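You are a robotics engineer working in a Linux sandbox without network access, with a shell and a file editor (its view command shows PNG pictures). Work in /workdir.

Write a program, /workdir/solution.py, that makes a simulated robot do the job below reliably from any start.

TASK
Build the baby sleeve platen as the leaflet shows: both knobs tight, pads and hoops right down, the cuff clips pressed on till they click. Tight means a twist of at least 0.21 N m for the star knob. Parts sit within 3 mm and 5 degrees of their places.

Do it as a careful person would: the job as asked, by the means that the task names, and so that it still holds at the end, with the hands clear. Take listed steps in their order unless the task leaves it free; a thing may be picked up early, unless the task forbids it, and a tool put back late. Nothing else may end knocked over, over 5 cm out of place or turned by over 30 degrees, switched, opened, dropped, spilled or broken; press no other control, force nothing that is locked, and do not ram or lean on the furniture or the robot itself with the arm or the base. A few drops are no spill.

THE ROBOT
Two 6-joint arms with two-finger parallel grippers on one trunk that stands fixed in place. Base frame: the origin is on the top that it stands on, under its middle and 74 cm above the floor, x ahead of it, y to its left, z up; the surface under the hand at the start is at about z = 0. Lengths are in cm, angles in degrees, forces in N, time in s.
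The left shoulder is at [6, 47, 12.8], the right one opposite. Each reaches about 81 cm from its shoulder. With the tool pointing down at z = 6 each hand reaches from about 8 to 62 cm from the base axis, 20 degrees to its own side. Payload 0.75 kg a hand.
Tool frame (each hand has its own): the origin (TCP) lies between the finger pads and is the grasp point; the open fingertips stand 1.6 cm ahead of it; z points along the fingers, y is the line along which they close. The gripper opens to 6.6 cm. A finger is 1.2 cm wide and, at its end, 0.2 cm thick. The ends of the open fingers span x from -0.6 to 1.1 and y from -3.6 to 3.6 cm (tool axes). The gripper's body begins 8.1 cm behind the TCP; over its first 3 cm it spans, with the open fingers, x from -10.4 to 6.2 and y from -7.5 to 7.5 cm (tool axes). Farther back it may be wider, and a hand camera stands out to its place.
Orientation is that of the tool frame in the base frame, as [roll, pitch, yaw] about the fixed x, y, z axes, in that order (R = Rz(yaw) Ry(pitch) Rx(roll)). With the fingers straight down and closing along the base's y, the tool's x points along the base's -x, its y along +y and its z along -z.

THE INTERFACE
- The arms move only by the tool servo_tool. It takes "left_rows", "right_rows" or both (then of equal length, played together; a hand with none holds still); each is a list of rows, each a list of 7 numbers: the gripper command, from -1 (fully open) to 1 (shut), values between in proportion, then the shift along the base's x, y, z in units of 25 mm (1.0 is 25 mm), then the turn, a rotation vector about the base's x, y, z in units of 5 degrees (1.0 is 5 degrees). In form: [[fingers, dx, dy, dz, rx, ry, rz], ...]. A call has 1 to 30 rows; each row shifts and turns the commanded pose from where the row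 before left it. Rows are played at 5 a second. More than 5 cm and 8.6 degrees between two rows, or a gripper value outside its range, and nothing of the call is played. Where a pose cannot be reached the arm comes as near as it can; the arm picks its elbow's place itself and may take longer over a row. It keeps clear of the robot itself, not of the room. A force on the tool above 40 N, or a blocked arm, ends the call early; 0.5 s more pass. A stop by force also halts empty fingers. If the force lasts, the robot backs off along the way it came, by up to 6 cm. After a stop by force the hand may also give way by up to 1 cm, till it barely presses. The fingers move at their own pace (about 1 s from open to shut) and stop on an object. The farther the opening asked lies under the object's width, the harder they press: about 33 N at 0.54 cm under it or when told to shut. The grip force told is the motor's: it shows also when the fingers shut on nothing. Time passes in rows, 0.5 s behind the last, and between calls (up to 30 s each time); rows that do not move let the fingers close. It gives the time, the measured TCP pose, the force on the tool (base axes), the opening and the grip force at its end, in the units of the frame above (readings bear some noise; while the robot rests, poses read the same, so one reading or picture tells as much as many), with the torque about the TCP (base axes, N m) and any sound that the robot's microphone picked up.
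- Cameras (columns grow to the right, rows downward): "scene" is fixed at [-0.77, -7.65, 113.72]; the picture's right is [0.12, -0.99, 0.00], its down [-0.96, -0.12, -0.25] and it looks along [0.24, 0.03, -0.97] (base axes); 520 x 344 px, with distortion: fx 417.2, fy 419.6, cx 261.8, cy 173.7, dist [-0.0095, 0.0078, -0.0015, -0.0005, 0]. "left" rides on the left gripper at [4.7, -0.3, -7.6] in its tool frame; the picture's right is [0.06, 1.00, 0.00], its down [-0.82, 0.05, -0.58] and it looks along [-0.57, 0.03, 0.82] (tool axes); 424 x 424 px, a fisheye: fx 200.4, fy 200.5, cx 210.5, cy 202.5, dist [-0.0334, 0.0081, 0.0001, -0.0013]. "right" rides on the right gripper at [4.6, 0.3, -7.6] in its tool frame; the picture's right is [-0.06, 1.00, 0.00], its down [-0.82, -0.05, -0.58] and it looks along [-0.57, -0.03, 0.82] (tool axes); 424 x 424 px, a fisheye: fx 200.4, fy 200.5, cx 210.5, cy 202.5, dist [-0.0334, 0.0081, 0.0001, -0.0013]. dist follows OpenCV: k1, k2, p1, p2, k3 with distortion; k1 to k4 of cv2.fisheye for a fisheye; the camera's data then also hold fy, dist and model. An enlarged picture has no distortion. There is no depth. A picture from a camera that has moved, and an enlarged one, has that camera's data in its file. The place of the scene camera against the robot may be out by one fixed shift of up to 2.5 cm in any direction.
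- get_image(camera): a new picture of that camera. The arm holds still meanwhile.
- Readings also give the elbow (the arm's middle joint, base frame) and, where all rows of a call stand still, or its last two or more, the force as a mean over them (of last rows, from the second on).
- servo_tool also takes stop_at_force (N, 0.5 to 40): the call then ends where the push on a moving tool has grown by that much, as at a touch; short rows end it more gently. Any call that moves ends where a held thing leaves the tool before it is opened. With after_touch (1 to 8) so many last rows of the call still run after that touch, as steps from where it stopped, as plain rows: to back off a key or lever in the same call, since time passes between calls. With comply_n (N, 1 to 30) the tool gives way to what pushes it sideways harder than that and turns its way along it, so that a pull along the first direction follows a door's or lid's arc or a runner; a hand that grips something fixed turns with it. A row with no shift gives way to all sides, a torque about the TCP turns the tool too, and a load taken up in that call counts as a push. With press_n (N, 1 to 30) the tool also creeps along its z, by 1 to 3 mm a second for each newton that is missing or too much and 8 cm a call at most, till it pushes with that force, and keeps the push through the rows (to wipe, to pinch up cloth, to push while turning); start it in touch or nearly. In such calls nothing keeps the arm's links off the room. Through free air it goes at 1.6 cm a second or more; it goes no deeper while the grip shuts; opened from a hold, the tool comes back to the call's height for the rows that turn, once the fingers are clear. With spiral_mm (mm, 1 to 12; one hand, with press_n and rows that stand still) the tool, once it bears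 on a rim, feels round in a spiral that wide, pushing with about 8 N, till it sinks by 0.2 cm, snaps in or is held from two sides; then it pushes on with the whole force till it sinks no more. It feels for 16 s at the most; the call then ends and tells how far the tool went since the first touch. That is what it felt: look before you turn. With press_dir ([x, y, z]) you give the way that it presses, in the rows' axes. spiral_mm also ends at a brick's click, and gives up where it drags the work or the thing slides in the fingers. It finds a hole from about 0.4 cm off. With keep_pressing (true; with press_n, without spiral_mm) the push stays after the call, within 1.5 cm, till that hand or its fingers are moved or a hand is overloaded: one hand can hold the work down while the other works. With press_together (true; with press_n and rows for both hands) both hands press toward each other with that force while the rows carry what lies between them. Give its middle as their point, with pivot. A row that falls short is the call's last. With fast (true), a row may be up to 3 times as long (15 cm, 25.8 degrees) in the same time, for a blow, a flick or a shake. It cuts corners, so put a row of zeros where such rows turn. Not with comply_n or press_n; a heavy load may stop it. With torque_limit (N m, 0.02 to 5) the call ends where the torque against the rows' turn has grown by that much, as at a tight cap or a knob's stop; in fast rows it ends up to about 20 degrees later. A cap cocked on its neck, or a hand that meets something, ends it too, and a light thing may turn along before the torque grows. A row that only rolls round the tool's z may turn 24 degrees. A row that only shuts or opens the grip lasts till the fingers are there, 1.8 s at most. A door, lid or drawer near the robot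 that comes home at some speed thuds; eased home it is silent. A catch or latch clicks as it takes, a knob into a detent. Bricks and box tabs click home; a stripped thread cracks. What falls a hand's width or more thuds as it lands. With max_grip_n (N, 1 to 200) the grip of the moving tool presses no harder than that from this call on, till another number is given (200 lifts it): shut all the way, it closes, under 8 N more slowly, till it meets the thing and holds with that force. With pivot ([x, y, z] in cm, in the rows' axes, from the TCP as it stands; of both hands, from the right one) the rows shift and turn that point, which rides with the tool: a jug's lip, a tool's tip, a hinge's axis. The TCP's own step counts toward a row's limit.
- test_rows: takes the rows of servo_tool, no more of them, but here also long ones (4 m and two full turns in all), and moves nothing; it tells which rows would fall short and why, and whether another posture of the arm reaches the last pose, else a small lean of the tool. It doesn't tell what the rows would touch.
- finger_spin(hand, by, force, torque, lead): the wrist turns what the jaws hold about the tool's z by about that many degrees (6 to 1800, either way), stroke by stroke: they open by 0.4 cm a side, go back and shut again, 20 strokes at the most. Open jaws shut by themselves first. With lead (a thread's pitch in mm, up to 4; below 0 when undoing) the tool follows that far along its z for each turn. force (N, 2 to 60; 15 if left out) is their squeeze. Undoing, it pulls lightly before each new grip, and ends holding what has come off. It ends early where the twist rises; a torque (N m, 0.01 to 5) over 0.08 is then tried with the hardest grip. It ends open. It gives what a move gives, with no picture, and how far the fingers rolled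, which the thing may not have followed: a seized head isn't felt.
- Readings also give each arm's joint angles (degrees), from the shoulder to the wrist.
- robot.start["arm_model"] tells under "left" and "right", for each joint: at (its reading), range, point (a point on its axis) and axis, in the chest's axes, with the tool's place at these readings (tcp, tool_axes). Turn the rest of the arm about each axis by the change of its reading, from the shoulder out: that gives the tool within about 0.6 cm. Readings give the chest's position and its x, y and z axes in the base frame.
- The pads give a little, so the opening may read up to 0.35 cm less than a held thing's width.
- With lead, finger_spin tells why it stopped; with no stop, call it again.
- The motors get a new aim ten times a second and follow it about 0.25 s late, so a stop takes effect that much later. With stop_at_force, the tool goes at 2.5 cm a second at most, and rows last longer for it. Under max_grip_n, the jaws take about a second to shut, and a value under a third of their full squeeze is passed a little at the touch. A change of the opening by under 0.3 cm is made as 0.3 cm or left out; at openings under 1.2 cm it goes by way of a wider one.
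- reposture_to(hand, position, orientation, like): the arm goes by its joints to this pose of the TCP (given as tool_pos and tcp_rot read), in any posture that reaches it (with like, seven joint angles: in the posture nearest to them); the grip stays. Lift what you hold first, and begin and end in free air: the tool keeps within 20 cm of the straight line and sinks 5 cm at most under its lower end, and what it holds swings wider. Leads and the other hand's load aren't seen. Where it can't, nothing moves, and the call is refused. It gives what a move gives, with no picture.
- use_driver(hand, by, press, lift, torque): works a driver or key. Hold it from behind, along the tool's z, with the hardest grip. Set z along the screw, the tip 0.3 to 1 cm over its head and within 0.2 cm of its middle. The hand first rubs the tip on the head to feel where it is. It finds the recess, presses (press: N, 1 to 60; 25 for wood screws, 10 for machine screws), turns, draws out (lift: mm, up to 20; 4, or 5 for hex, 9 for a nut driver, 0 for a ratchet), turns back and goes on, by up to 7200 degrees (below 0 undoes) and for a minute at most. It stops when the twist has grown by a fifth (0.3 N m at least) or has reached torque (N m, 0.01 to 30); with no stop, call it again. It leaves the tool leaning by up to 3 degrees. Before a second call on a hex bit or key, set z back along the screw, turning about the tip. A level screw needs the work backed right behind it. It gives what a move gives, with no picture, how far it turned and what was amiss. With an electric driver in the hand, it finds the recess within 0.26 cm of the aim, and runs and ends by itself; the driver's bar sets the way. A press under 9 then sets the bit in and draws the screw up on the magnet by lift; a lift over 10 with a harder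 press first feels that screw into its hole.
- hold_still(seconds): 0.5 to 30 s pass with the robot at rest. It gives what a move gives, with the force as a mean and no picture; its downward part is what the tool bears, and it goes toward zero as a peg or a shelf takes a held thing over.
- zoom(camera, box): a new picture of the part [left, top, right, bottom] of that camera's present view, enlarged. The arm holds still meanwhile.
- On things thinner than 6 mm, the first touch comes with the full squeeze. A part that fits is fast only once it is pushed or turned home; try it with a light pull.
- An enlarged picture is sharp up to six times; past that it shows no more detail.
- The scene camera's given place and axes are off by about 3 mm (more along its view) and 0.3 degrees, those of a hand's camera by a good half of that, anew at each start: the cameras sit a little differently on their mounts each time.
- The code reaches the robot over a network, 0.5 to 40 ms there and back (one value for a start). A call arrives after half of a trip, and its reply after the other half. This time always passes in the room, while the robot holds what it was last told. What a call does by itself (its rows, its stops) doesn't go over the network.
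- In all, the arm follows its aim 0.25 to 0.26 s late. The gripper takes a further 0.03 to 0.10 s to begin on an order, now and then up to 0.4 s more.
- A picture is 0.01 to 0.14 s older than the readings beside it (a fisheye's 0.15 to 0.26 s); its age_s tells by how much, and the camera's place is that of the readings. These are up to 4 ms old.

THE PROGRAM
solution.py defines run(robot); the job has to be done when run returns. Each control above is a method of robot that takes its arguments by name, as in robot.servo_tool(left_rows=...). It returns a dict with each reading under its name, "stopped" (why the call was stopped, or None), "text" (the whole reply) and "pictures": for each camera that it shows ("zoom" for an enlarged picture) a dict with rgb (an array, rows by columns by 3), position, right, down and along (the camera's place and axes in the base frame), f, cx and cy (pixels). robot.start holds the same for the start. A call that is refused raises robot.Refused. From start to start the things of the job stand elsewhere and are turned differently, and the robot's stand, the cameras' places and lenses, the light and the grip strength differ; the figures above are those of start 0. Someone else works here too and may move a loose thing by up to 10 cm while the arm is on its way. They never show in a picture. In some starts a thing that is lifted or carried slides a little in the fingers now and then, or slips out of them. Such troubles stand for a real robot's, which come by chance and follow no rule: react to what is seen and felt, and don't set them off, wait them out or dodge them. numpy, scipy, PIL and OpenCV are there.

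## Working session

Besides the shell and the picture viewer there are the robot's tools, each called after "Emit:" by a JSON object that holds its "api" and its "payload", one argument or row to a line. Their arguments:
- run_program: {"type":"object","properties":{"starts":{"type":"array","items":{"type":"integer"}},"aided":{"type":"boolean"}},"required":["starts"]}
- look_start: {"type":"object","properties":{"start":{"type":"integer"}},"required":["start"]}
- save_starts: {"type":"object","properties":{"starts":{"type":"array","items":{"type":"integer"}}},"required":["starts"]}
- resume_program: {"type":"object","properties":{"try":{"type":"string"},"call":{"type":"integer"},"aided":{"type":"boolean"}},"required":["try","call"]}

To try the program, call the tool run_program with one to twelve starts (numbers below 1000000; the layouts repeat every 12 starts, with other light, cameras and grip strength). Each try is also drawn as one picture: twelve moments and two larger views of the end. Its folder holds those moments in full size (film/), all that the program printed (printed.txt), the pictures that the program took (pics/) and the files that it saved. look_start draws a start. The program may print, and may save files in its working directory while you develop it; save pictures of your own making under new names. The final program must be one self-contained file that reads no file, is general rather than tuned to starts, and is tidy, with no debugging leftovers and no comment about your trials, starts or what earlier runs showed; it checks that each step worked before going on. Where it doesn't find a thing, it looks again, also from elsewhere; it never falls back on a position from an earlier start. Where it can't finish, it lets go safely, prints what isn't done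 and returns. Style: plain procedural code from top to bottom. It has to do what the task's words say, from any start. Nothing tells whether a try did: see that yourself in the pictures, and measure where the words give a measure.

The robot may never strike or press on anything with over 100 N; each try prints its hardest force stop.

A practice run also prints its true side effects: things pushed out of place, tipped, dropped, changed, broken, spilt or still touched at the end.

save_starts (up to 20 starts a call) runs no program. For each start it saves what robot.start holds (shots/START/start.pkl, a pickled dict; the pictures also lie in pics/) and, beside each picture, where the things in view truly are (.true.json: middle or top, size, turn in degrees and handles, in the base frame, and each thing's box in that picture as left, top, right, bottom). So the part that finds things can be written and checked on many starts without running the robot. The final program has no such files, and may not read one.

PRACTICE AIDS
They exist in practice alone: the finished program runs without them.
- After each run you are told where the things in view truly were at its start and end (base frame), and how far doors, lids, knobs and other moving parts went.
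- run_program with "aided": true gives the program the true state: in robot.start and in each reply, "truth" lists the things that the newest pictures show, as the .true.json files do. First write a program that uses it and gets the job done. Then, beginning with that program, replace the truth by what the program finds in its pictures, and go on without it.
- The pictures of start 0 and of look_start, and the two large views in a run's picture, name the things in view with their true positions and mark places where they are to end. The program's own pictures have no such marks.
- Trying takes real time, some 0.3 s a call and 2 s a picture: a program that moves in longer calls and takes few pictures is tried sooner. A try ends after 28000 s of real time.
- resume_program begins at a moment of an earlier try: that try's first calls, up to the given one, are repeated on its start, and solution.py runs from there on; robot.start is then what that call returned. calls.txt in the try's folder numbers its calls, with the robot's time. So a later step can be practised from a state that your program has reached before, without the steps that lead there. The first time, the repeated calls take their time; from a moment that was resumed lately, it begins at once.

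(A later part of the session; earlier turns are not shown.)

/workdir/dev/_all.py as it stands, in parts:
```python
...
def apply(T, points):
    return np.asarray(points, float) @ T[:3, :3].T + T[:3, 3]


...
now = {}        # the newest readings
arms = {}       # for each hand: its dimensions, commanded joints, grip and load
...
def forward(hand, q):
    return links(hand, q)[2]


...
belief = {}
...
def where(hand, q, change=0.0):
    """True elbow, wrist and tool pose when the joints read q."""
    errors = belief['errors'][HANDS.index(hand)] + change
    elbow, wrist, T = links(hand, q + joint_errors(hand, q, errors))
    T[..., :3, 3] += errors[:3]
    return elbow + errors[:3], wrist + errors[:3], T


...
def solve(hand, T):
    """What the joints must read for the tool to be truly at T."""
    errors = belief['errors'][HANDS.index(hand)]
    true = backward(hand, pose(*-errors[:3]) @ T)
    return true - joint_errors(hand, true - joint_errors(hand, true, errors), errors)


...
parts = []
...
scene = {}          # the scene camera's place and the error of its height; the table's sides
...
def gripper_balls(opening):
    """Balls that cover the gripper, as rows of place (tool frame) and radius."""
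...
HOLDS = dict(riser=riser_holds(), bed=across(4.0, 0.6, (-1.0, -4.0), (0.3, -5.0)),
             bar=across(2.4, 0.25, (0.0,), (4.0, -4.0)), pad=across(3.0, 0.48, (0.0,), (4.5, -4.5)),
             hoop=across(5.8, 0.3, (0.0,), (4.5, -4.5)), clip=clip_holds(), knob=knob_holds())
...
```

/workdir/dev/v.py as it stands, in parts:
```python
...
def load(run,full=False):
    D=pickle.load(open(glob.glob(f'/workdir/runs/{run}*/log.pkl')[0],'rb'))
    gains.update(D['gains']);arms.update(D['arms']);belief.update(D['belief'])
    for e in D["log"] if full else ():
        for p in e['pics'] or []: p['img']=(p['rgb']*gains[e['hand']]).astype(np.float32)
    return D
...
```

```bash
cd /workdir && sed -n 856,873p runs/047_start39/out.txt | grep -v '\[rec' | cut -c1-330; grep -h 'stroke' runs/04[3-7]*/out.txt | python3 -c "
import sys,re,numpy as np
F=np.array([[float(x) for x in re.findall(r'-?[\d.]+',l)[-6:]] for l in sys.stdin if 'False' in l])
print(len(F),np.percentile(np.hypot(F[:,0],F[:,1]),[50,90,99]),np.percentile(F[:,2],[10,50,90]))"; grep -h '^  knob' runs/04[3-7]*/out.txt | python3 -c "
import sys,re,numpy as np
F=np.array([[float(x) for x in re.findall(r'-?[\d.]+',l)[:3]] for l in sys.stdin])
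print(len(F),np.percentile(np.hypot(F[:,0],F[:,1]),[50,75,90,95,99,100]))"
```

```text
  knob [ 0.01  0.05  0.02 -1.32 -1.46 -0.32] 0.9 [33.4   7.4   5.41]
    steered [ 0.03  0.01 -0.05] [ 0.1 -0.2  0.3]
  width 2.8 32.7
  stroke 167.0 [33.31  7.35  7.72] [0.6, -2.1, 6.0] [-0.25, 0.02, 0.0] False
  measure knob [ -0.2    0.4    0.05  -0.38   0.32 -26.62] 0.86 110 [0.79, 0.8, 0.86, 0.83, 0.82, 0.82]
  knob [ -0.2    0.4    0.05  -0.38   0.32 -26.62] 0.86 [33.16  7.79  5.21]
    steered [-0.04 -0.06 -0.05] [ 0.6 -0.4 -0.2]
  width 2.77 33.3
  stroke 166.0 [32.89  7.62  7.63] [-1.6, 0.4, 8.7] [-0.14, 0.15, 0.07] False
   REMARK left [-61.  29.  80.   0.  72. -81.] [  2.9  -0.4   0.2  -0.6  -1.9 249.9] stopped in row 20 (left hand): the arm was blocked (hand on something outside); the commanded pose is now the measured one
  measure knob [ 0.09 -0.09  0.15 -1.62 -0.16  7.15] 0.88 161 [0.32, 0.85, 0.88, 0.86, 0.79, 0.64]
  knob [ 0.09 -0.09  0.15 -1.62 -0.16  7.15] 0.88 [32.97  7.72  5.24]
    steered [-0.01  0.11 -0.08] [ 0.2 -0.4 -0.1]
  width 2.73 32.8
   REMARK left [-58.  27.  81.  -1.  69. -53.] [-0.2  0.9  0.5  0.3  0.3 -2.7] stopped in row 3 (left hand): the torque grew by the amount asked; the commanded pose is now the measured one
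  stroke -53.0 [32.93  7.63  7.8 ] [0.1, 0.1, 1.2] [-0.02, 0.0, -0.44] True
209 [2.40831892 4.65193383 7.08142879] [3.1  6.2  8.44]
215 [0.0509902  0.0728011  0.12891169 0.15342289 0.33734885 0.95603347]
```

```bash
cd /workdir && sed -n 1270,1303p runs/047_start36/out.txt | grep -v MARK | sed -e 's/  */ /g' | cut -c1-130 | paste -sd' ' | sed 's/\] *\[rec/ [rec/g' | fold -w 220; cat > dev/p24.py <<'EOF'
exec(open('/workdir/dev/sim.py').read().split("if __name__")[0])
import base64,zlib
D=pickle.load(open('/workdir/runs/047_start36/log.pkl','rb'))
M=[pickle.loads(m[2]) for m in D['marks']];print([(i,m[0],m[1]) for i,m in enumerate(D['marks'])][20:32])
for i,m in enumerate(M):
    if 1050<m['now']['t']<1210:
        arms.update(m['arms']);belief.update(m['belief']);parts[:]=m['parts'];now.update(m['now']);scene.update(m['scene'])
        k=[p for p in parts if p['kind']=='knob' and p['pose'][1,3]>0][0]
        for h in (131,132):
            w=HOLDS['knob'][h];T=k['pose']@w['pose'];B=gripper_balls(w['gape']);P=apply(T,B[:,:3]);z=P[:,2]-B[:,3]
            q=solve('left',T);e,wr,_=where('left',q)
            print(round(m['now']['t']),h,q.round(),'axis',T[:3,2],'y',T[:3,1],'lowest',z.min().round(2),B[z.argmin()],'body',z[B[:,3]>.5].min().round(1),B[B[:,3]>.5][z[B[:,3]>.5].argmin()],'wrist',wr,'nominal z',(apply(forward('left',q),B[:,:3])[:,2]-B[:,3]).min().round(2))
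EOF
python3 dev/p24.py
```

```text
PLAN knob left 15 True [ 8.2 -4.5 5.4] 3.7 t 1648.3  travel right [ 0. -20. 100. 0. 100. 0.] ways 1 room 2.1 1.3  travel left [-57. 6. 107. 1. 65. -94.] ways 1 room 5.2 2.5  orient platen [ 0.05 -0.34 0.19 -2.08 0.29 0.0
1] 0.7 240 sd [0.03 0.02 0.05 0.21 0.16 0.14] [np.float64(-0.2), np.float64(-1.1) [rec 326 t=1659 cpu=251]  surprise 24.1  orient loose [-0.49 -0.14 0.79 -1.58 0.19 -0.34] 0.81 236 sd [0.04 0.05 0.15 0.37 0.19 0.1 ] [ [r
ec 327 t=1659 cpu=251]  surprise 17.7  measure knob [-0.08 -0.12 0.68 0.03 -0.36 -0.56] 0.77 132 [0.76, 0.76, 0.77, 0.75, 0.76, 0.28 [rec 328 t=1659 cpu=251]  cover 0.83  steered [ 0.11 0.03 -0.02] [-0.1 -0.2 0.1]  orien
t platen [ 0.05 -0.31 0.08 -1.74 0.07 0.24] 0.69 115 sd [0.07 0.03 0.13 0.46 0.63 0.31] [np.float64(-0.1), np.float64(-1.2) [rec 329 t=1663 cpu=252]  surprise 11.9  orient loose [-0.35 -0.13 0.66 -1.7 0.03 -0.31] 0.86 24
9 sd [0.02 0.03 0.06 0.18 0.12 0.09] [ [rec 330 t=1663 cpu=252]  surprise 32.5  measure knob [ 0.05 -0.22 -0.75 -1.5 1.88 1.14] 0.58 100 [0.52, 0.52, 0.52, 0.58, 0.31, 0.36 [rec 331 t=1663 cpu=252]  cover 0.87  steered [
 0.05 -0.05 0.08] [-0.2 -0.5 -0.6]  orient platen [ 0.29 -0. -0.59 1.65 0. 1.93] 0.5 57 sd [0.07 0.06 0.17 1.15 0.71 0.35] [np.float64(-0.1), np.float64(-1.3) [rec 332 t=1668 cpu=252]  surprise 22.9  orient loose [-0.37 
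-0.25 0.6 -1.54 -0.05 -0.33] 0.7 198 sd [0.04 0.04 0.09 0.23 0.13 0.13] [ [rec 333 t=1668 cpu=252]  surprise 19.2  measure knob [-0.12 0.09 0.62 -0.46 -0.37 -0.65] 0.78 135 [0.77, 0.77, 0.77, 0.78, 0.78, 0.4 [rec 334 t=1
668 cpu=252]  cover 0.85  closed in [-0.17 -0.17 0.53 -1.19 1.44 -0.15] Trying again: the hand can't get to the knob
[(20, 'bar held', 674), (21, 'bar on', 714), (22, 'knob', 733), (23, 'knob', 751), (24, 'knob', 785), (25, 'knob', 799), (26, 'knob', 817), (27, 'knob', 833), (28, 'knob held', 858), (29, 'knob', 872), (30, 'knob held', 892), (31, 'knob on', 918)]
1098 131 [-19.   9. 135.  74.  30. 102.] axis [ 0.5  0.4 -0.8] y [ 0.  -0.9 -0.4] lowest -0.27 [-0.1  2.6  1.6  0. ] body 3.1 [-2.5  7.5 -7.6  0.6] wrist [34.2 36.5 17.4] nominal z -0.35
1098 132 [-19.   9. 133.  72.  30. -76.] axis [ 0.5  0.4 -0.8] y [-0.   0.9  0.4] lowest -0.27 [ 0.9 -2.6  1.6  0. ] body 3.4 [ 2.5 -7.5 -7.6  0.6] wrist [34.8 36.4 17.8] nominal z -0.35
1132 131 [-19.   8. 135.  75.  29. 102.] axis [ 0.5  0.3 -0.8] y [ 0.  -0.9 -0.4] lowest -0.27 [-0.1  2.6  1.6  0. ] body 3.1 [-2.5  7.5 -7.6  0.6] wrist [34.  36.7 17.4] nominal z -0.37
1132 132 [-19.   9. 134.  73.  29. -75.] axis [ 0.5  0.3 -0.8] y [-0.   0.9  0.4] lowest -0.27 [ 0.9 -2.6  1.6  0. ] body 3.4 [ 2.5 -7.5 -7.6  0.6] wrist [34.7 36.5 17.8] nominal z -0.36
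1170 131 [-19.   9. 135.  74.  29. 102.] axis [ 0.5  0.4 -0.8] y [ 0.  -0.9 -0.4] lowest -0.27 [-0.1  2.6  1.6  0. ] body 3.1 [-2.5  7.5 -7.6  0.6] wrist [34.1 36.6 17.4] nominal z -0.4
1170 132 [-19.   9. 133.  72.  30. -76.] axis [ 0.5  0.4 -0.8] y [-0.   0.9  0.4] lowest -0.27 [ 0.9 -2.6  1.6  0. ] body 3.4 [ 2.5 -7.5 -7.6  0.6] wrist [34.7 36.4 17.8] nominal z -0.4
1205 131 [-19.   9. 135.  74.  30. 102.] axis [ 0.5  0.4 -0.8] y [ 0.  -0.9 -0.4] lowest -0.27 [-0.1  2.6  1.6  0. ] body 3.1 [-2.5  7.5 -7.6  0.6] wrist [34.1 36.5 17.4] nominal z -0.43
1205 132 [-19.   9. 133.  72.  30. -76.] axis [ 0.5  0.4 -0.8] y [-0.   0.9  0.4] lowest -0.27 [ 0.9 -2.6  1.6  0. ] body 3.4 [ 2.5 -7.5 -7.6  0.6] wrist [34.7 36.4 17.8] nominal z -0.42
```

```bash
cd /workdir && wc -l src/* && cat build.sh && grep -n "^def " src/70_act.py src/80_job.py src/60_plan.py
```

```text
    81 src/00_head.py
   181 src/10_shapes.py
   356 src/20_vision.py
   292 src/30_arm.py
   204 src/40_world.py
   393 src/50_look.py
   393 src/60_plan.py
   397 src/70_act.py
   129 src/80_job.py
  2426 total
#!/bin/bash
# build.sh devfile : dev build;  build.sh : final build
cd /workdir
if [ -n "$1" ]; then cat src/[0-9]*.py dev/hook.py "$@" > solution.py; else cat src/[0-9]*.py | grep -v '# dev$' > solution.py; fi
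python3 -m py_compile solution.py && python3 -m pyflakes solution.py 2>/dev/null; wc -l solution.py
src/70_act.py:5:def key_points(part, T):
src/70_act.py:9:def holding(hand):
src/70_act.py:14:def check_load(hand, pics):
src/70_act.py:22:def load_points(hand):
src/70_act.py:27:def rise(robot, hand, height):
src/70_act.py:39:def close_in(robot, hand, part, S, opening):
src/70_act.py:67:def rake(robot, hand, plan):
src/70_act.py:88:def grasp(robot, hand, part, way, seen):
src/70_act.py:99:def pick(robot, hand, part, way):
src/70_act.py:110:def let_go(robot, hand):
src/70_act.py:120:def lower(robot, hand, goal, limit=7.0, step=0.9, wobble=0.0):
src/70_act.py:132:def press(robot, hand, force):
src/70_act.py:147:def put_down(robot, hand, place):
src/70_act.py:171:def guides(kind, T):
src/70_act.py:175:def best_view(hand, kind, seat, near, tried):
src/70_act.py:198:def fit_seat(hand, pics, some, known, expected, doubt, reaches):
src/70_act.py:208:def seat_in_view(hand, view, kind, seat, *but):
src/70_act.py:217:def sight_seat(robot, hand, kind, seat, tried):
src/70_act.py:231:def sight_again(robot, hand, seat, seen, doubt):
src/70_act.py:241:def misfit(kind, state):
src/70_act.py:249:def on_guides(kind, state):
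src/70_act.py:255:def slide_on(robot, hand, seat):
src/70_act.py:281:def both_sides(hand, T):
src/70_act.py:290:def inspect(robot, hand, part):
src/70_act.py:312:def free_roll(hand):
src/70_act.py:322:def twist(hand):
src/70_act.py:327:def tighten(robot, hand):
src/70_act.py:339:def screw_down(robot, hand, part):
src/70_act.py:365:def drive_home(robot, hand, part):
src/70_act.py:380:def build_in(robot, hand, seat):
src/70_act.py:390:def fasten(robot, hand, part, way):
src/80_job.py:9:def set_up(robot):
src/80_job.py:22:def carry_out(robot, plan):
src/80_job.py:41:def draw_back(robot):
src/80_job.py:54:def empty_hands(robot):
src/80_job.py:67:def next_kind():
src/80_job.py:71:def take_stock(robot, lacking):
src/80_job.py:84:def work(robot):
src/80_job.py:113:def stand_clear(robot):
src/80_job.py:122:def run(robot):
src/60_plan.py:8:def hold(width, point, yaw, pitch, cost=0.0, gape=2.0, lead=0.36, builds=True):
src/60_plan.py:16:def across(width, tip, places, ends=()):
src/60_plan.py:23:def clip_holds():
src/60_plan.py:35:def knob_holds():
src/60_plan.py:46:def riser_holds():
src/60_plan.py:57:def pushes(x, top, gape):
src/60_plan.py:67:def rakes(kind, top, x, half):
src/60_plan.py:85:def tows():
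src/60_plan.py:97:def drags(width, tip, ends):
src/60_plan.py:104:def raked(way, length):
src/60_plan.py:118:def seat_rule(seats, on, entry, keys, stages, slack=0.5, lead=0.0):
src/60_plan.py:140:def loose(kind):
src/60_plan.py:144:def built(kind):
src/60_plan.py:148:def finished(part):
src/60_plan.py:153:def free_seats(kind):
src/60_plan.py:157:def support_of(kind, seat, among=parts):
src/60_plan.py:162:def platen(site, steps):
src/60_plan.py:173:def pose_costs(hand, poses, opening, solids, touched=NO_SOLIDS):
src/60_plan.py:190:def hold_costs(kind, poses, solids, touched=NO_SOLIDS, building=False):
src/60_plan.py:201:def fixed_solids(*but):
src/60_plan.py:205:def taking_costs(part):
src/60_plan.py:212:def seat_costs(part, seat, site):
src/60_plan.py:222:def hulls_at(kind, poses):
src/60_plan.py:226:def footprint(site):
src/60_plan.py:231:def free_places(part, site):
src/60_plan.py:251:def cheapest(plans):
src/60_plan.py:255:def best_carry(part, total, targets, final):
src/60_plan.py:261:def plan_direct(part, seat, site):
src/60_plan.py:266:def plan_staged(part, site):
src/60_plan.py:280:def plan_rake(part, judge, solids):
src/60_plan.py:303:def plan_fetch(part, site):
src/60_plan.py:316:def site_costs(sites):
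src/60_plan.py:327:def plan_site():
src/60_plan.py:342:def in_the_way(part, site):
src/60_plan.py:354:def preparations():
src/60_plan.py:365:def plan_fastening(part):
src/60_plan.py:374:def plan_move(kind):
```

```bash
cd /workdir && cat src/70_act.py
```

```text
# ---------------------------------------------------------------- taking and putting down

def key_points(part, T):
    return apply(T, np.vstack([middle(part['kind']), RULES[part['kind']]['keys']]))


def holding(hand):
    load = arms[hand]['load']
    return load is not None and abs(now[hand + '_grip_width'] - load['width']) < 0.6


def check_load(hand, pics):
    kind = arms[hand]['load']['kind']
    if not holding(hand):
        raise Trouble('the %s slipped out of the fingers' % kind)
    if not measure_load(hand, pics):
        raise Trouble("can't make out the %s in the fingers" % kind)


def load_points(hand):
    part = arms[hand]['load']
    return key_points(part, tool(hand) @ part['grip'])


def rise(robot, hand, height):
    """Lift the tool straight up; where it can't go so, by the shoulder alone."""
    goal = raised(tool(hand), height)
    if leeway(hand, solve(hand, goal)) > -2:
        stopped = shift(robot, hand, goal)
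    else:
        angle = np.degrees(height / size((goal[:3, 3] - arms[hand]['shoulder'])[:2]))
        stopped = drive(robot, hand, [joints(hand) - [0, angle, 0, 0, 0, 0]], 2.0)
    if stopped:
        raise Trouble(stopped)


def close_in(robot, hand, part, S, opening):
    """Bring the fingers down to the pose S on a part, looking on the way.  Gives the part's pose as seen."""
    kind = part['kind']
    set_fingers(robot, hand, opening)
    travel(robot, hand, solve(hand, raised(part['pose'] @ S, OVER)))
    top = apply(part['pose'], SHAPES[kind]['hull'])[:, 2].max()
    hover = top + 1.2 - apply(part['pose'] @ S, FINGERTIP)[2]
    for stage in range(3):
        view = look(robot, hand, [apply(part['pose'], middle(kind))])
        seen = measure(hand, view, part, afresh=stage == 0)
        if seen is None and not in_platen(part):
            seen = find_again(view, part)
        elif seen is None and (view['platen'] is None or kind == 'base'):
            raise Displaced('the platen is not where it was')
        elif seen is None:
            part.update(dict(tries=part['tries'] + 1) if part['fast'] else dict(seat=None, pose=None))
        if seen is None:
            raise Trouble('the %s is not where it was' % kind)
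        if stage == 0:
            steer(robot, hand, raised(seen @ S, hover), FINGERTIP, 0.15)
        elif stage == 1:
            steer(robot, hand, seen @ S, FINGERTIP, 0.08, stop_at_force=20)
    print('  closed in', gap(seen @ S, tool(hand)).round(2))  # dev
    if size(gap(seen @ S, tool(hand))[:3]) > 0.55:
        raise Trouble("the hand can't get to the %s" % kind)
    return seen


def rake(robot, hand, plan):
    """Draw a part along the table.  It has to be looked for afterwards."""
    part, way, touch = plan['part'], plan['rake'], plan['touch']
    behind = pose(*-way['run_up'] * way['direction']) @ touch
    seen = close_in(robot, hand, part, behind, way['gape'])
    part['pose'] = None
    if not way['run_up'] and abs(set_fingers(robot, hand, 0) - way['width']) > 0.3:
        raise Trouble('the fingers missed the %s' % part['kind'])
    for length in [*np.linspace(0, plan['length'], int(plan['length']) + 2), plan['length']]:
        station, drag = seen @ raked(way, length), np.multiply(now[hand + '_wrist_force'], (1, 1, 0))
        if size(drag) > 25 or drive(robot, hand, [solve(hand, station @ touch)], 0.6, force=-drag):
            raise Trouble("the %s won't slide" % part['kind'])
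        print('  raked', gap(station @ touch, tool(hand)).round(2), now[hand + '_wrist_force'], now[hand + '_grip_width'])  # dev
    if way['run_up']:
        shift(robot, hand, station @ behind)
    else:
        drive(robot, hand, [joints(hand)])
        set_fingers(robot, hand, way['gape'])
    rise(robot, hand, OVER)


def grasp(robot, hand, part, way, seen):
    """Shut the fingers on a part that is seen between them.  They centre it and square it up."""
    x, _, z, _, pitch, _ = gap(np.eye(4), inv(tool(hand)) @ seen @ way['pose'])
    grip = pose(x, 0, z, pitch=pitch) @ inv(way['pose'])
    part.update({'grip': grip, 'gripped': grip, 'first grip': grip, 'width': way['width']})
    width = set_fingers(robot, hand, 0)
    print('  width', width, now[hand + '_finger_force'])  # dev
    if abs(width - way['width']) > 0.5:
        raise Trouble('the fingers missed the %s' % part['kind'])


def pick(robot, hand, part, way):
    """Take a loose part by this hold, and lift it."""
    grasp(robot, hand, part, way, close_in(robot, hand, part, way['pose'], way['gape']))
    if part['kind'] == 'riser' and part['source'] is not None and abs(now[hand + '_grip_width'] + 0.03 - way['width']) > 0.11:
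        part['pose'] = rolled_over(part, part['pose']) if way['width'] < RISER else part['pose'] @ inv(ON_SIDE)
        raise Trouble('the riser lies another way round')
    arms[hand]['load'], part['source'] = part, part['pose'][:3, 3]
    rise(robot, hand, OVER)
    check_load(hand, photograph(robot, hand, load_points(hand)))


def let_go(robot, hand):
    """Open the fingers a little, and lift them clear; if one is under the part, draw them out first."""
    set_fingers(robot, hand, now[hand + '_grip_width'] + 1.0)
    arms[hand]['load'] = None
    if abs(tool(hand)[2, 1]) > 0.5:
        shift(robot, hand, tool(hand) @ pose(z=-3), 0.6)
    rise(robot, hand, 5)
    set_fingers(robot, hand, OPEN)


def lower(robot, hand, goal, limit=7.0, step=0.9, wobble=0.0):
    """Take the tool down to the goal in short steps, or till it bears on something."""
    for _ in range(int(gap(goal, tool(hand))[2] / step) + 4):
        left = gap(goal, tool(hand))[2]
        if left < 0.08:
            break
        stopped = shift(robot, hand, raised(goal, max(left - step, -0.05)), 0.05 if wobble else 0.5, touch=3.5, wobble=wobble, rest=0)
        print('    lower', gap(goal, tool(hand)).round(2), now[hand + '_wrist_force'], stopped)  # dev
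        if stopped or push(hand) > limit:
            break


def press(robot, hand, force):
    """Push straight down with the fingertips from where they bear, and ease off again.  Tells whether something clicked."""
    clicked = False
    for share in (0.35, 0.55, 0.7, 0.85, 1, 1):
        if share > 0.6 or force > 15:
            drive(robot, hand, [joints(hand)], 0.2, force=(0, 0, -share * force), rest=2)
            print('    press', tool(hand)[:3, 3].round(2), end='')  # dev
            show(hand)  # dev
            if clicked:
                break
            clicked = 'snap' in now['text'] or 'click' in now['text']
    drive(robot, hand, [joints(hand)], 0.2, force=(0, 0, -0.5), rest=2)
    return clicked or 'snap' in now['text']


def put_down(robot, hand, place):
    """Set what the hand holds down on the table.  A part that has tipped in the fingers tips back as it meets the top."""
    part = arms[hand]['load']
    travel(robot, hand, solve(hand, raised(place @ inv(part['first grip']), OVER)))
    view = look(robot, hand, load_points(hand))
    if not holding(hand):
        raise Trouble('the %s slipped out of the fingers' % part['kind'])
    level = measure_load(hand, view['pics']) and size(gap(part['grip'], part['first grip'])[3:]) < 8
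    goal = view['left_over'] @ place @ inv(part['grip' if level else 'first grip'])
    steer(robot, hand, raised(goal, 1.0), within=0.3)
    lower(robot, hand, raised(goal, -0.6), 8, 0.4)
    part['pose'] = place if place is part['pose'] else laid(part['kind'], place)
    let_go(robot, hand)


# ---------------------------------------------------------------- building in

FINE = (0.3, 0.15, 0.08, 0.05)
GRAZE = 0.2             # edges that pass so near to something are taken to be hidden
PRESSES = dict(hoop=12, clip=30)        # N; the other parts get 6
TWIST = 0.38            # N m as read, with the wrist's own friction in it
NUDGES = ((0, 0), (0, 0), (0.18, 0), (-0.18, 0), (0, 0.18), (0, -0.18))      # where to try when a part won't go on


def guides(kind, T):
    return apply(raised(T, RULES[kind]['entry']), RULES[kind]['keys'])


def best_view(hand, kind, seat, near, tried):
    """The tool pose beside near, and away from the tried ones, from which the camera tells most about the seat's guides."""
    support = support_of(kind, seat)
    shape, T, solids = SHAPES[support['kind']], seat_pose(kind, seat), placed(solids_of(resting(support)), pose(), GRAZE)
    poses = np.array([pose(*turn([0, 0, heading(T)]) @ step) @ near for step in lattice((-6, 6, -6, 6, 0, 3), 3)])
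    q = solve(hand, poses)
    poses = poses[(leeway(hand, q) > 1) & (clearance(hand, q, obstacles(hand), tool_balls(hand)) > 1.5)]
    costs = []
    for P in poses:
        pic = dict(arms[hand]['lens'])
        stamp(hand, [pic], P)
        blockers = np.concatenate([pic['robot'], solids, load_solids(hand, P), placed(shape['solids'], support['pose'], -0.03)])
        _, points, uv, normal = seen_edges(pic, shape, support['pose'], blockers)
        variance = 0
        for guide in guides(kind, T):
            rows = edge_rows(pic, points, uv, normal, guide)[1]
            variance += np.trace(np.linalg.inv(np.linalg.inv(spread(0.3, 0.3, 0.2, 0.5, 0.5, 1.5)) + rows.T @ rows / 3)[:2, :2])
        repeats = sum(size(gap(P, before)[:3]) < 2 for before in tried)
        costs.append(variance / len(RULES[kind]['keys']) + (0.007 * size(gap(near, P)[:3])) ** 2 + 0.01 * repeats)
    print('  view', len(poses) and (gap(near, poses[np.argmin(costs)])[:2].round(1), np.sqrt(min(costs)).round(2)))  # dev
    return poses[np.argmin(costs)] if costs else near


def fit_seat(hand, pics, some, known, expected, doubt, reaches):
    """A seat's pose as these parts of the platen show it in the pictures, and its covariance; as expected if they don't."""
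    blockers = np.concatenate([placed(solids_of(resting(*some)), expected @ inv(known), GRAZE), load_solids(hand, tool(hand))])
    bodies = bodies_of(some, known) if len(some) > 1 else [(group_of(some, known), np.zeros((6, 6)))]
    seen, found, share, count, _ = fit_bodies(pics, bodies, expected, doubt, blockers, reaches)
    record('support', hand, pics, [(group_of(some, known), seen)], blockers)  # dev
    print('  support', len(some), gap(expected, seen).round(2), round(share, 2), count, np.sqrt(np.diag(found)).round(2))  # dev
    return (seen, found) if share > 0.5 and count > 25 else (expected, doubt)


def seat_in_view(hand, view, kind, seat, *but):
    """A seat's pose in a view that shows the platen, and its covariance: by the whole platen, then by the seat's guides."""
    known = seat_pose(kind, seat)
    seen, doubt = fit_seat(hand, view['pics'], list(filter(in_platen, resting(*but))), known, view['platen'] @ known,
                           spread(0.2, 0.2, 0.15, 0.5, 0.5, 0.8), FINE[:3])
    play = spread(0.06, 0.15 if RULES[kind]['on'] == 'bed' else 0.06, 0.04, 0.2, 0.2, 0.5, axes=seen)
    return fit_seat(hand, view['pics'], [support_of(kind, seat)], known, seen, doubt + play, FINE if RULES[kind]['on'] == 'bed' else FINE[1:])


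def sight_seat(robot, hand, kind, seat, tried):
    """Look at a seat from where it shows best.  Gives its pose as seen, and the covariance."""
    part = arms[hand]['load']
    for _ in range(3):
        known = seat_pose(kind, seat)
        tried.append(best_view(hand, kind, seat, raised(known, RULES[kind]['entry'] + 3.5) @ inv(part['grip']), tried))
        travel(robot, hand, solve(hand, tried[-1]))
        view = look(robot, hand, [*guides(kind, known), *load_points(hand)])
        check_load(hand, view['pics'])
        if view['platen'] is not None:
            return seat_in_view(hand, view, kind, seat)
    raise Displaced("can't make out the seat of the %s" % kind)


def sight_again(robot, hand, seat, seen, doubt):
    """Look at the held part and its seat once more, after a short move.  Gives the seat's pose and covariance."""
    part = arms[hand]['load']
    kind = part['kind']
    pics = photograph(robot, hand, [*guides(kind, seen), *load_points(hand)])
    check_load(hand, pics)
    doubt = doubt + spread(0.04, 0.04, 0.04, 0.1, 0.1, 0.1)
    return fit_seat(hand, pics, [support_of(kind, seat)], seat_pose(kind, seat), seen, doubt, FINE[1:])


def misfit(kind, state):
    """How far a part's keys lie beside their guides at most, and how high the highest is, given its pose on the seat."""
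    keys = RULES[kind]['keys']
    off = apply(state, keys) - keys
    print('  state', off.round(2).tolist(), gap(np.eye(4), state)[3:].round(1))  # dev
    return np.linalg.norm(off[:, :2], axis=1).max(), off[:, 2].max()


def on_guides(kind, state):
    """Whether a part with this pose on its seat has been taken by its guides."""
    beside, above = misfit(kind, state)
    return beside < 0.4 and above < 0.6 * RULES[kind]['entry'] + 0.6 * (kind in ('knob', 'clip'))


def slide_on(robot, hand, seat):
    """Lower the held part onto its guides."""
    part = arms[hand]['load']
    kind = part['kind']
    rule, tried = RULES[kind], []
    for nudge in NUDGES:
        seen, doubt = sight_seat(robot, hand, kind, seat, tried)
        steer(robot, hand, raised(seen, rule['entry'] + 1.3) @ inv(part['grip']), within=0.3)
        seen, doubt = sight_again(robot, hand, seat, seen, 2 * doubt)
        aim, lead = seen @ pose(*nudge), apply(part['grip'], rule['lead'])
        steer(robot, hand, raised(aim, rule['entry'] + 0.3) @ inv(part['grip']), lead, 0.1)
        drive(robot, hand, [trimmed(hand, raised(aim, rule['entry'] - 0.22) @ inv(part['grip']), lead)], 0.005, touch=3.5, wobble=0.22)
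        print('    entered', (apply(tool(hand), lead) - apply(raised(aim, rule['entry']), rule['lead'])).round(2), now[hand + '_wrist_force'])  # dev
        unsettle(0.1)
        for height in rule['stages']:
            lower(robot, hand, raised(aim, height) @ inv(part['grip']), wobble=0.16)
            seen, doubt = sight_again(robot, hand, seat, seen, doubt)
            beside, above = misfit(kind, inv(seen) @ tool(hand) @ part['grip'])
            if beside > 0.45 or above > height + rule['slack']:
                break
        else:
            return
        rise(robot, hand, rule['entry'] + 2 - min(above, rule['entry']))
    raise Trouble("the %s won't go onto its seat" % kind)


def both_sides(hand, T):
    """Joints for two looks at a thing at T, from either side of where the hand is."""
    for side in (1, -1):
        steps = side * np.array([(0, 5, 0), (3, 4, 0), (-3, 4, 0), (0, 3, 0), (4, 0, 0), (0, 0, 0)])
        q = solve(hand, np.array([pose(*T[:3, :3] @ step) @ tool(hand) for step in steps]))
        good = (leeway(hand, q) > 1) & (clearance(hand, q, obstacles(hand), tool_balls(hand)) > 1.5)
        yield q[np.r_[good[:-1], True].argmax()]


def inspect(robot, hand, part):
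    """Look at a built-in part from two sides.  Tells whether it is right down; if it is off its guides, it counts as loose."""
    kind, seat, pics = part['kind'], part['seat'], []
    for q in list(both_sides(hand, part['pose'])):
        travel(robot, hand, q)
        view = look(robot, hand, key_points(part, part['pose']))
        if view['platen'] is not None:
            onto_seat = inv(seat_in_view(hand, view, kind, seat, part)[0])
            pics += [carried_over(pic, onto_seat) for pic in view['pics']]
    known = seat_pose(kind, seat)
    state, share = fit_part(pics, kind, inv(known) @ part['pose'], spread(0.3, 0.3, 0.4, 3, 3, 10), solids_of(resting(part), inv(known)))
    record('inspect', hand, pics, [([(kind, pose())], state)], solids_of(resting(part), inv(known)))  # dev
    if share < 0.5:
        return False
    beside, above = misfit(kind, state)
    if not part['fast'] and not on_guides(kind, state):
        part.update(seat=None, pose=known @ state)
    elif kind == 'knob':
        part['seat'] = seat @ pose(yaw=heading(state))
    return beside < 0.25 and above < 0.18


def free_roll(hand):
    """The least and the greatest roll of the wrist that the tool can go to from where it is."""
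    q = np.tile(joints(hand), (57, 1))
    q[:, 5] = np.linspace(-168, 168, len(q))
    solids = np.concatenate([solids_of([p for p in resting() if p['seat'] is None and p['kind'] != 'base']), trunk_solids()])
    blocked = q[clearance(hand, q, solids, gripper_balls(4.0)) < 1, 5] - joints(hand)[5]
    return (max(joints(hand)[5] + blocked[blocked < 0].max(initial=-999) + 6, -168),
            min(joints(hand)[5] + blocked[blocked > 0].min(initial=999) - 6, 168))


def twist(hand):
    """The torque against tightening, N m."""
    return now[hand + '_ft_torque'][2]


def tighten(robot, hand):
    """Turn a knob that has begun to bind on in small steps.  Tells whether it got tight."""
    twists = [0]
    while len(twists) < 25 and joints(hand)[5] < 171:
        roll(robot, hand, 0.9, 1, rest=2)
        twists.append(now[hand + '_ft_torque'][2])
        if np.mean(twists[-2:]) > TWIST:
            break
    print('  twists', twists)  # dev
    return np.mean(sorted(twists)[-3:]) > TWIST - 0.06


def screw_down(robot, hand, part):
    """Turn a knob that is gripped on its stud down, stroke by stroke, till it is tight."""
    way = HOLDS['knob'][0]
    for _ in range(30):
        least, greatest = free_roll(hand)
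        drive(robot, hand, [joints(hand)], 0.2, force=(0, 0, -8), rest=0)
        stopped = roll(robot, hand, max(greatest - joints(hand)[5], 0), 5, torque_limit=0.25)
        print('  stroke', joints(hand)[5].round(), tool(hand)[:3, 3].round(2), now[hand + '_wrist_force'], now[hand + '_ft_torque'], bool(stopped))  # dev
        unsettle(0.15)
        if stopped and tighten(robot, hand):
            return
        knob = tool(hand) @ part['grip']
        set_fingers(robot, hand, 4.2)
        roll(robot, hand, -72 * ((joints(hand)[5] - least - 20) // 72), 15)
        knob = min(alike('knob', knob), key=lambda S: size(gap(S @ way['pose'], tool(hand))[3:]))
        pics = photograph(robot, hand, [apply(knob, middle('knob'))])
        seen, share = fit_part(pics, 'knob', knob, spread(0.3, 0.3, 0.1, 1, 1, 10), NO_SOLIDS)
        record('knob', hand, pics, [([('knob', pose())], seen)])  # dev
        print('  knob', gap(knob, seen).round(2), round(share, 2), seen[:3, 3].round(2))  # dev
        if share < 0.5:
            raise Trouble("can't make out the knob on its stud")
        steer(robot, hand, pose(*seen[:3, 3], heading(seen)) @ way['pose'], within=0.1)
        grasp(robot, hand, part, way, seen)
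    raise Trouble("the knob won't get tight")


def drive_home(robot, hand, part):
    """Screw or press home a built-in part that the fingers hold or bear on; then let go, and look at it."""
    kind = part['kind']
    part['tries'] += 1
    unsettle(0.15)
    if kind == 'knob':
        screw_down(robot, hand, part)
        part['fast'] = True
    else:
        part['fast'] |= press(robot, hand, PRESSES.get(kind, 6)) and kind == 'clip'
    let_go(robot, hand)
    part['home'] = inspect(robot, hand, part) and (part['fast'] or kind != 'clip')
    truths(robot, hand, part['kind'])  # dev


def build_in(robot, hand, seat):
    """Put the held part on its seat, and drive it home."""
    part = arms[hand]['load']
    slide_on(robot, hand, seat)
    part.update(seat=seat, pose=seat_pose(part['kind'], seat), sway=0.0, home=False, tries=0)
    arms[hand]['load'] = None
    checkpoint(part['kind'] + ' on', hand=hand)  # dev
    drive_home(robot, hand, part)


def fasten(robot, hand, part, way):
    """Go to a built-in part that isn't home yet, and drive it home."""
    if way['width']:
        grasp(robot, hand, part, way, close_in(robot, hand, part, way['pose'], way['gape']))
    else:
        seen = close_in(robot, hand, part, pose(z=0.4) @ way['pose'], way['gape'])
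        lower(robot, hand, raised(seen @ way['pose'], -0.2), step=0.3)
    drive_home(robot, hand, part)
```

```bash
cd /workdir && cat src/30_arm.py
```

```text
# ---------------------------------------------------------------- arm kinematics
# Joints here are: swing, shoulder, elbow, forearm roll, wrist bend, tool roll.

HANDS = ('left', 'right')
SLACK = np.array([0.25, 0.55, 0.3, 0, 0, 0])     # half the play that friction gives a joint
STIFFNESS = np.array([122, 440, 380, 90, 150, 25.0])      # of the joints, N cm per degree
INWARD, OUTWARD = 75.6, 50.0                              # how far an arm may swing
TOOL_AXES = np.array([[0.0, 0, 1], [0, 1, 0], [-1, 0, 0]])

now = {}        # the newest readings
arms = {}       # for each hand: its dimensions, commanded joints, grip and load


class Trouble(Exception):
    """A step did not work; the caller may look again and retry."""


class Displaced(Trouble):
    """The platen is not where it was."""


def set_up_arm(hand):
    model = now['arm_model'][hand]
    points = np.array(model['point'] + [model['tcp']]) + now['chest position']
    upper = points[3] - points[1]
    outward = np.cross(model['axis'][1], UP)
    side = np.sign(points[1, 1])
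    limits = np.array(model['range'])[[0, 1, 3, 4, 5, 6]] + [4.0, -4.0]
    limits[0] = sorted([-INWARD * side, OUTWARD * side])
    limits[2, 0], limits[3], limits[4, 0] = 25, [-80, 80], 8
    arms[hand] = dict(shoulder=points[1], upper=size(upper), fore=size(points[5] - points[3]),
                      tool=size(points[7] - points[5]), side=side, limits=limits, grip=-1.0, load=None, busy=False,
                      bend=np.degrees(np.arctan2(upper @ outward, upper[2])) - model['at'][1])
    arms[hand].update({'aim': joints(hand), 'calibrated': False, 'fingers found': False, 'lens': now['pictures'][hand],
                       'camera': inv(read_pose(hand)) @ camera_pose(now['pictures'][hand])})


def about(axis, degrees):
    """Rotation matrices about the x, y or z axis (0, 1, 2) for an array of angles."""
    a = np.radians(degrees)
    i, j = (axis + 1) % 3, (axis + 2) % 3
    R = np.zeros(np.shape(a) + (3, 3))
    R[..., axis, axis] = 1
    R[..., i, i] = R[..., j, j] = np.cos(a)
    R[..., j, i], R[..., i, j] = np.sin(a), -np.sin(a)
    return R


def links(hand, q):
    """Elbow, wrist and tool pose at the joints q (or at an array of them)."""
    arm, q = arms[hand], np.asarray(q, float)
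    swing = about(2, q[..., 0])
    elbow = arm['shoulder'] + arm['upper'] * (swing @ about(1, q[..., 1] + arm['bend']))[..., 2]
    fore = swing @ about(1, q[..., 1] + q[..., 2] - 90)
    wrist = elbow + arm['fore'] * fore[..., 0]
    T = np.zeros(q.shape[:-1] + (4, 4))
    T[..., :3, :3] = fore @ about(0, q[..., 3]) @ about(1, q[..., 4]) @ about(0, q[..., 5]) @ TOOL_AXES
    T[..., :3, 3] = wrist + arm['tool'] * T[..., :3, 2]
    T[..., 3, 3] = 1
    return elbow, wrist, T


def forward(hand, q):
    return links(hand, q)[2]


def backward(hand, T):
    """Joints for a tool pose (or an array of them); out of reach, the elbow comes out straight."""
    arm = arms[hand]
    wrist = T[..., :3, 3] - arm['tool'] * T[..., :3, 2] - arm['shoulder']
    swing = np.degrees(np.arctan2(wrist[..., 1], wrist[..., 0]))
    out, far = np.hypot(wrist[..., 0], wrist[..., 1]), np.linalg.norm(wrist, axis=-1)
    cosine = (far ** 2 - arm['upper'] ** 2 - arm['fore'] ** 2) / (2 * arm['upper'] * arm['fore'])
    fold = np.arccos(np.clip(cosine, -1, 1))
    lead = np.arctan2(arm['fore'] * np.sin(fold), arm['upper'] + arm['fore'] * np.cos(fold))
    shoulder = np.degrees(np.arctan2(out, wrist[..., 2]) - lead) - arm['bend']
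    elbow = np.degrees(fold) + arm['bend']
    fore = about(2, swing) @ about(1, shoulder + elbow - 90)
    W = np.swapaxes(fore, -1, -2) @ T[..., :3, :3] @ TOOL_AXES.T
    hand_joints = np.degrees([np.arctan2(W[..., 1, 0], -W[..., 2, 0]), np.arccos(np.clip(W[..., 0, 0], -1, 1)),
                              np.arctan2(W[..., 0, 1], W[..., 0, 2])])
    return np.stack([swing, shoulder, elbow, *hand_joints], -1)


def leeway(hand, q):
    """Degrees left to the nearest joint limit; negative beyond one or out of reach."""
    limits = arms[hand]['limits']
    return np.minimum(q - limits[:, 0], limits[:, 1] - q).min(-1)


def read_pose(hand):
    roll, pitch, yaw = now[hand + '_tcp_rot']
    return pose(*now[hand + '_tool_pos'], yaw, pitch, roll)


def joints(hand):
    return backward(hand, read_pose(hand))


# ---------------------------------------------------------------- where the arms truly are
# Each arm's errors: its shift against the scene camera (3), the offsets of its joints (6)
# and their sag (4).  A Kalman filter learns them from what the hand cameras see, along
# with how far the platen has been pushed (x, y, yaw).

DOUBT = np.array([0.3, 0.3, 0.4, 1.2, 1.5, 1.5, 2.0, 2.0, 2.0, 0.5, 0.5, 0.5, 0.5])
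DRIFT = np.array([0.02, 0.02, 0.02, 0.04, 0.06, 0.06, 0.1, 0.1, 0.1, 0, 0, 0, 0])
belief = {}


def forget_errors():
    shared = np.diag(np.r_[1.5, 1.5, np.zeros(len(DOUBT) - 2)] ** 2)
    doubt = np.kron(np.eye(2), np.diag(DOUBT ** 2)) + np.kron(np.ones((2, 2)), shared)
    belief.update(errors=np.zeros((2, len(DOUBT))), doubt=np.pad(doubt, (0, 3)))


def unsettle(reach):
    """Note that the platen may have been pushed by about so many cm."""
    belief['doubt'][-3:, -3:] += np.diag([reach, reach, 4 * reach]) ** 2


def joint_errors(hand, q, errors):
    elbow, wrist, T = links(hand, q)
    swing = about(2, q[..., 0])
    out, across, tool = swing[..., 0], swing[..., 1], T[..., :3, 2]
    loads = [np.sum((wrist - arms[hand]['shoulder']) * out, -1) / 15 - 2.7, np.sum((wrist - elbow) * out, -1) / 8 - 3,
             np.sum(tool * across, -1) * 2, np.sum(tool * out, -1) * 2]
    total = np.zeros_like(q) + errors[3:9]
    total[..., 1:5] += np.stack(loads, -1) * errors[9:]
    return total


def where(hand, q, change=0.0):
    """True elbow, wrist and tool pose when the joints read q."""
    errors = belief['errors'][HANDS.index(hand)] + change
    elbow, wrist, T = links(hand, q + joint_errors(hand, q, errors))
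    T[..., :3, 3] += errors[:3]
    return elbow + errors[:3], wrist + errors[:3], T


def tool(hand):
    return where(hand, joints(hand))[2]


def solve(hand, T):
    """What the joints must read for the tool to be truly at T."""
    errors = belief['errors'][HANDS.index(hand)]
    true = backward(hand, pose(*-errors[:3]) @ T)
    return true - joint_errors(hand, true - joint_errors(hand, true, errors), errors)


def learn(hand, seen, known, noise, is_platen):
    """Update the errors from a body seen at one pose and known to be at another.

    Gives the step by which the platen seems to have been pushed, or None if the sight isn't credible."""
    q, index, n = joints(hand), HANDS.index(hand), len(DOUBT)
    in_tool = inv(tool(hand)) @ seen
    slope = np.zeros((6, 2, n))
    slope[:, index] = np.array([gap(seen, where(hand, q, e)[2] @ in_tool) for e in 0.01 * np.eye(n)]).T / 0.01
    level = np.eye(6)[:, [0, 1, 5]]
    slope = np.c_[slope.reshape(6, -1), -level * is_platen]
    drift = np.diag(np.r_[np.kron(np.eye(2)[index], DRIFT ** 2), 0, 0, 0])
    doubt = belief['doubt'] + drift / 2
    miss, weight = gap(seen, known), np.linalg.inv(slope @ doubt @ slope.T + noise)
    print('    surprise', round(miss @ weight @ miss, 1))  # dev
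    if miss @ weight @ miss > 36:
        belief['doubt'] = doubt + 6 * drift
        unsettle(0.3 * is_platen)
        return None
    gain = doubt @ slope.T @ weight
    step = gain @ miss
    belief.update(errors=belief['errors'] + step[:-3].reshape(2, n), doubt=doubt - gain @ slope @ doubt)
    return level @ step[-3:]


# ---------------------------------------------------------------- moving

def play(robot, hand, path, rest=1, **options):
    """Command the joints along the path, then rest so many rows.  Tells why it stopped."""
    arm = arms[hand]
    poses = forward(hand, np.vstack([arm['aim'], *path]))
    rows = [[arm['grip'], *(gap(a, b) / [2.5, 2.5, 2.5, 5, 5, 5]).tolist()] for a, b in zip(poses, poses[1:])]
    rows += [[arm['grip']] + [0.0] * 6] * rest
    fell_short = False
    for first in range(0, len(rows), 30):
        now.update(robot.servo_tool(**{hand + '_rows': rows[first:first + 30]}, **options))
        remarks(hand)  # dev
        if now['stopped']:
            arm['aim'] = joints(hand)
            return now['stopped']
        fell_short |= 'out of reach' in now['text']
    if len(path):
        arm['aim'] = joints(hand) if fell_short else np.array(path[-1])
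    return None


def paced(hand, waypoints, stride):
    """Joint steps through the waypoints that move the tool by at most stride cm, eased at both ends."""
    dense = np.vstack([waypoints[0]] + [np.linspace(a, b, 13)[1:] for a, b in zip(waypoints, waypoints[1:])])
    poses = forward(hand, dense)
    steps = np.array([gap(a, b) for a, b in zip(poses, poses[1:])])
    effort = np.maximum(np.linalg.norm(steps[:, :3], axis=1) / stride, np.linalg.norm(steps[:, 3:], axis=1) / 7.5)
    done = np.r_[0, np.cumsum(effort + 1e-9)]
    n = int(np.ceil(done[-1] + (1.5 if done[-1] > 0.5 else 0)))
    speed = np.minimum(np.minimum(np.arange(n) + 1, n - np.arange(n)) / 2.5, 1)
    marks = np.cumsum(speed) / speed.sum() * done[-1]
    return np.stack([np.interp(marks, done, joint) for joint in dense.T], 1)


def push(hand):
    return now[hand + '_wrist_force'][2]


def bearing(hand, q, force):
    """How far beyond q the joints must be commanded for the fingertips to push with this force."""
    tips = forward(hand, q + np.vstack([np.zeros(6), 0.01 * np.eye(6)]))[:, :3] @ [0, 0, TIP, 1]
    return np.degrees((tips[1:] - tips[0]) / 0.01) @ force / STIFFNESS


def drive(robot, hand, waypoints, stride=4.0, touch=np.inf, force=(0, 0, 0), wobble=0.0, **options):
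    """Take the joints through the waypoints, with the play taken up in the way they go.

    The fingertips push with the force at the end, and swing wobble cm to all sides on the way.
    While the upward force stays under touch, what is left between command and reading
    is friction and sag, and is noted so."""
    arm, start = arms[hand], joints(hand)
    aims = [arm['aim']]
    for a, b in zip([start, *waypoints], waypoints):
        lag = np.sign(b - a) * SLACK * (np.abs(b - a) > 0.05)
        aims.append(b + lag + bearing(hand, b, force))
    path = paced(hand, aims, stride)
    rows = np.arange(len(path))
    swing = np.degrees(wobble / arm['tool']) * np.sin(0.8 * rows) * ramp(rows[::-1], 0, 3)
    path[:, 3:5] += swing[:, None] * np.c_[np.cos(0.21 * rows), np.sin(0.21 * rows)]
    stopped = play(robot, hand, path, **options)
    if push(hand) < touch and not stopped and not any(force):
        q = joints(hand)
        went = np.abs(q - start) > 0.12
        noted = q + np.where(went, lag, arm['aim'] - q).clip(-SLACK, SLACK)
        trust = np.where((SLACK > 0) | (np.abs(q - start).max() > 3), 1.0, 0.5)
        arm['aim'] = arm['aim'] + trust * (noted - arm['aim'])
    return stopped


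def shift(robot, hand, T, stride=2.0, **options):
    """Take the tool to T in a straight line."""
    start = tool(hand)
    step = gap(start, T)
    n = int(max(size(step[:3]) / 2.5, size(step[3:]) / 15)) + 1
    path = solve(hand, np.array([moved(start, step * (k + 1) / n) for k in range(n)]))
    if leeway(hand, path).min() < -3:
        raise Trouble('out of reach')
    return drive(robot, hand, list(path), stride, **options)


def trimmed(hand, T, point):
    """Joints that put a point riding with the tool in its place, without the two stickiest joints moving."""
    q, used = solve(hand, T), [1, 3, 4, 5]
    q[[0, 2]] = joints(hand)[[0, 2]]
    for _ in range(2):
        poses = where(hand, q + np.vstack([np.zeros(6), 0.01 * np.eye(6)[used]]))[2]
        miss = np.array([np.r_[apply(T, point) - apply(S, point), gap(S, T)[5]] for S in poses])
        q[used] += np.linalg.lstsq((miss[0] - miss[1:]).T / 0.01, miss[0], rcond=0.02)[0]
    return q


def steer(robot, hand, T, point=(0, 0, 0), within=0.07, **options):
    """Take the tool to T in free air, and correct it till the point is within so many cm, sideways."""
    goal = solve(hand, T)
    for _ in range(3):
        if np.abs(joints(hand) - goal)[[0, 2]].max() > 0.3 and shift(robot, hand, T, rest=0, **options):
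            raise Trouble(now['stopped'])
    if np.abs(joints(hand) - goal)[[0, 2]].max() > 1.8:
        raise Trouble("the %s arm won't go where it is sent" % hand)
    for _ in range(3):
        miss = apply(T, point) - apply(tool(hand), point)
        if size(miss * [1, 1, 0.5]) < within and abs(gap(tool(hand), T)[5]) < 0.4:
            break
        if drive(robot, hand, [trimmed(hand, T, point)], rest=0):
            raise Trouble(now['stopped'])
    print('    steered', (apply(tool(hand), point) - apply(T, point)).round(2), gap(T, tool(hand))[3:].round(1))  # dev


def roll(robot, hand, angle, step, **options):
    """Turn the tool about its own axis, so many degrees a row."""
    n = int(abs(angle) / step) + 1
    return play(robot, hand, arms[hand]['aim'] + np.outer(np.arange(1, n + 1) / n, [0, 0, 0, 0, 0, angle]), **options)


def set_fingers(robot, hand, opening):
    arms[hand]['grip'] = float(np.clip(1 - 2 * opening / OPEN, -1, 1))
    play(robot, hand, [], rest=2)
    return now[hand + '_grip_width']
```

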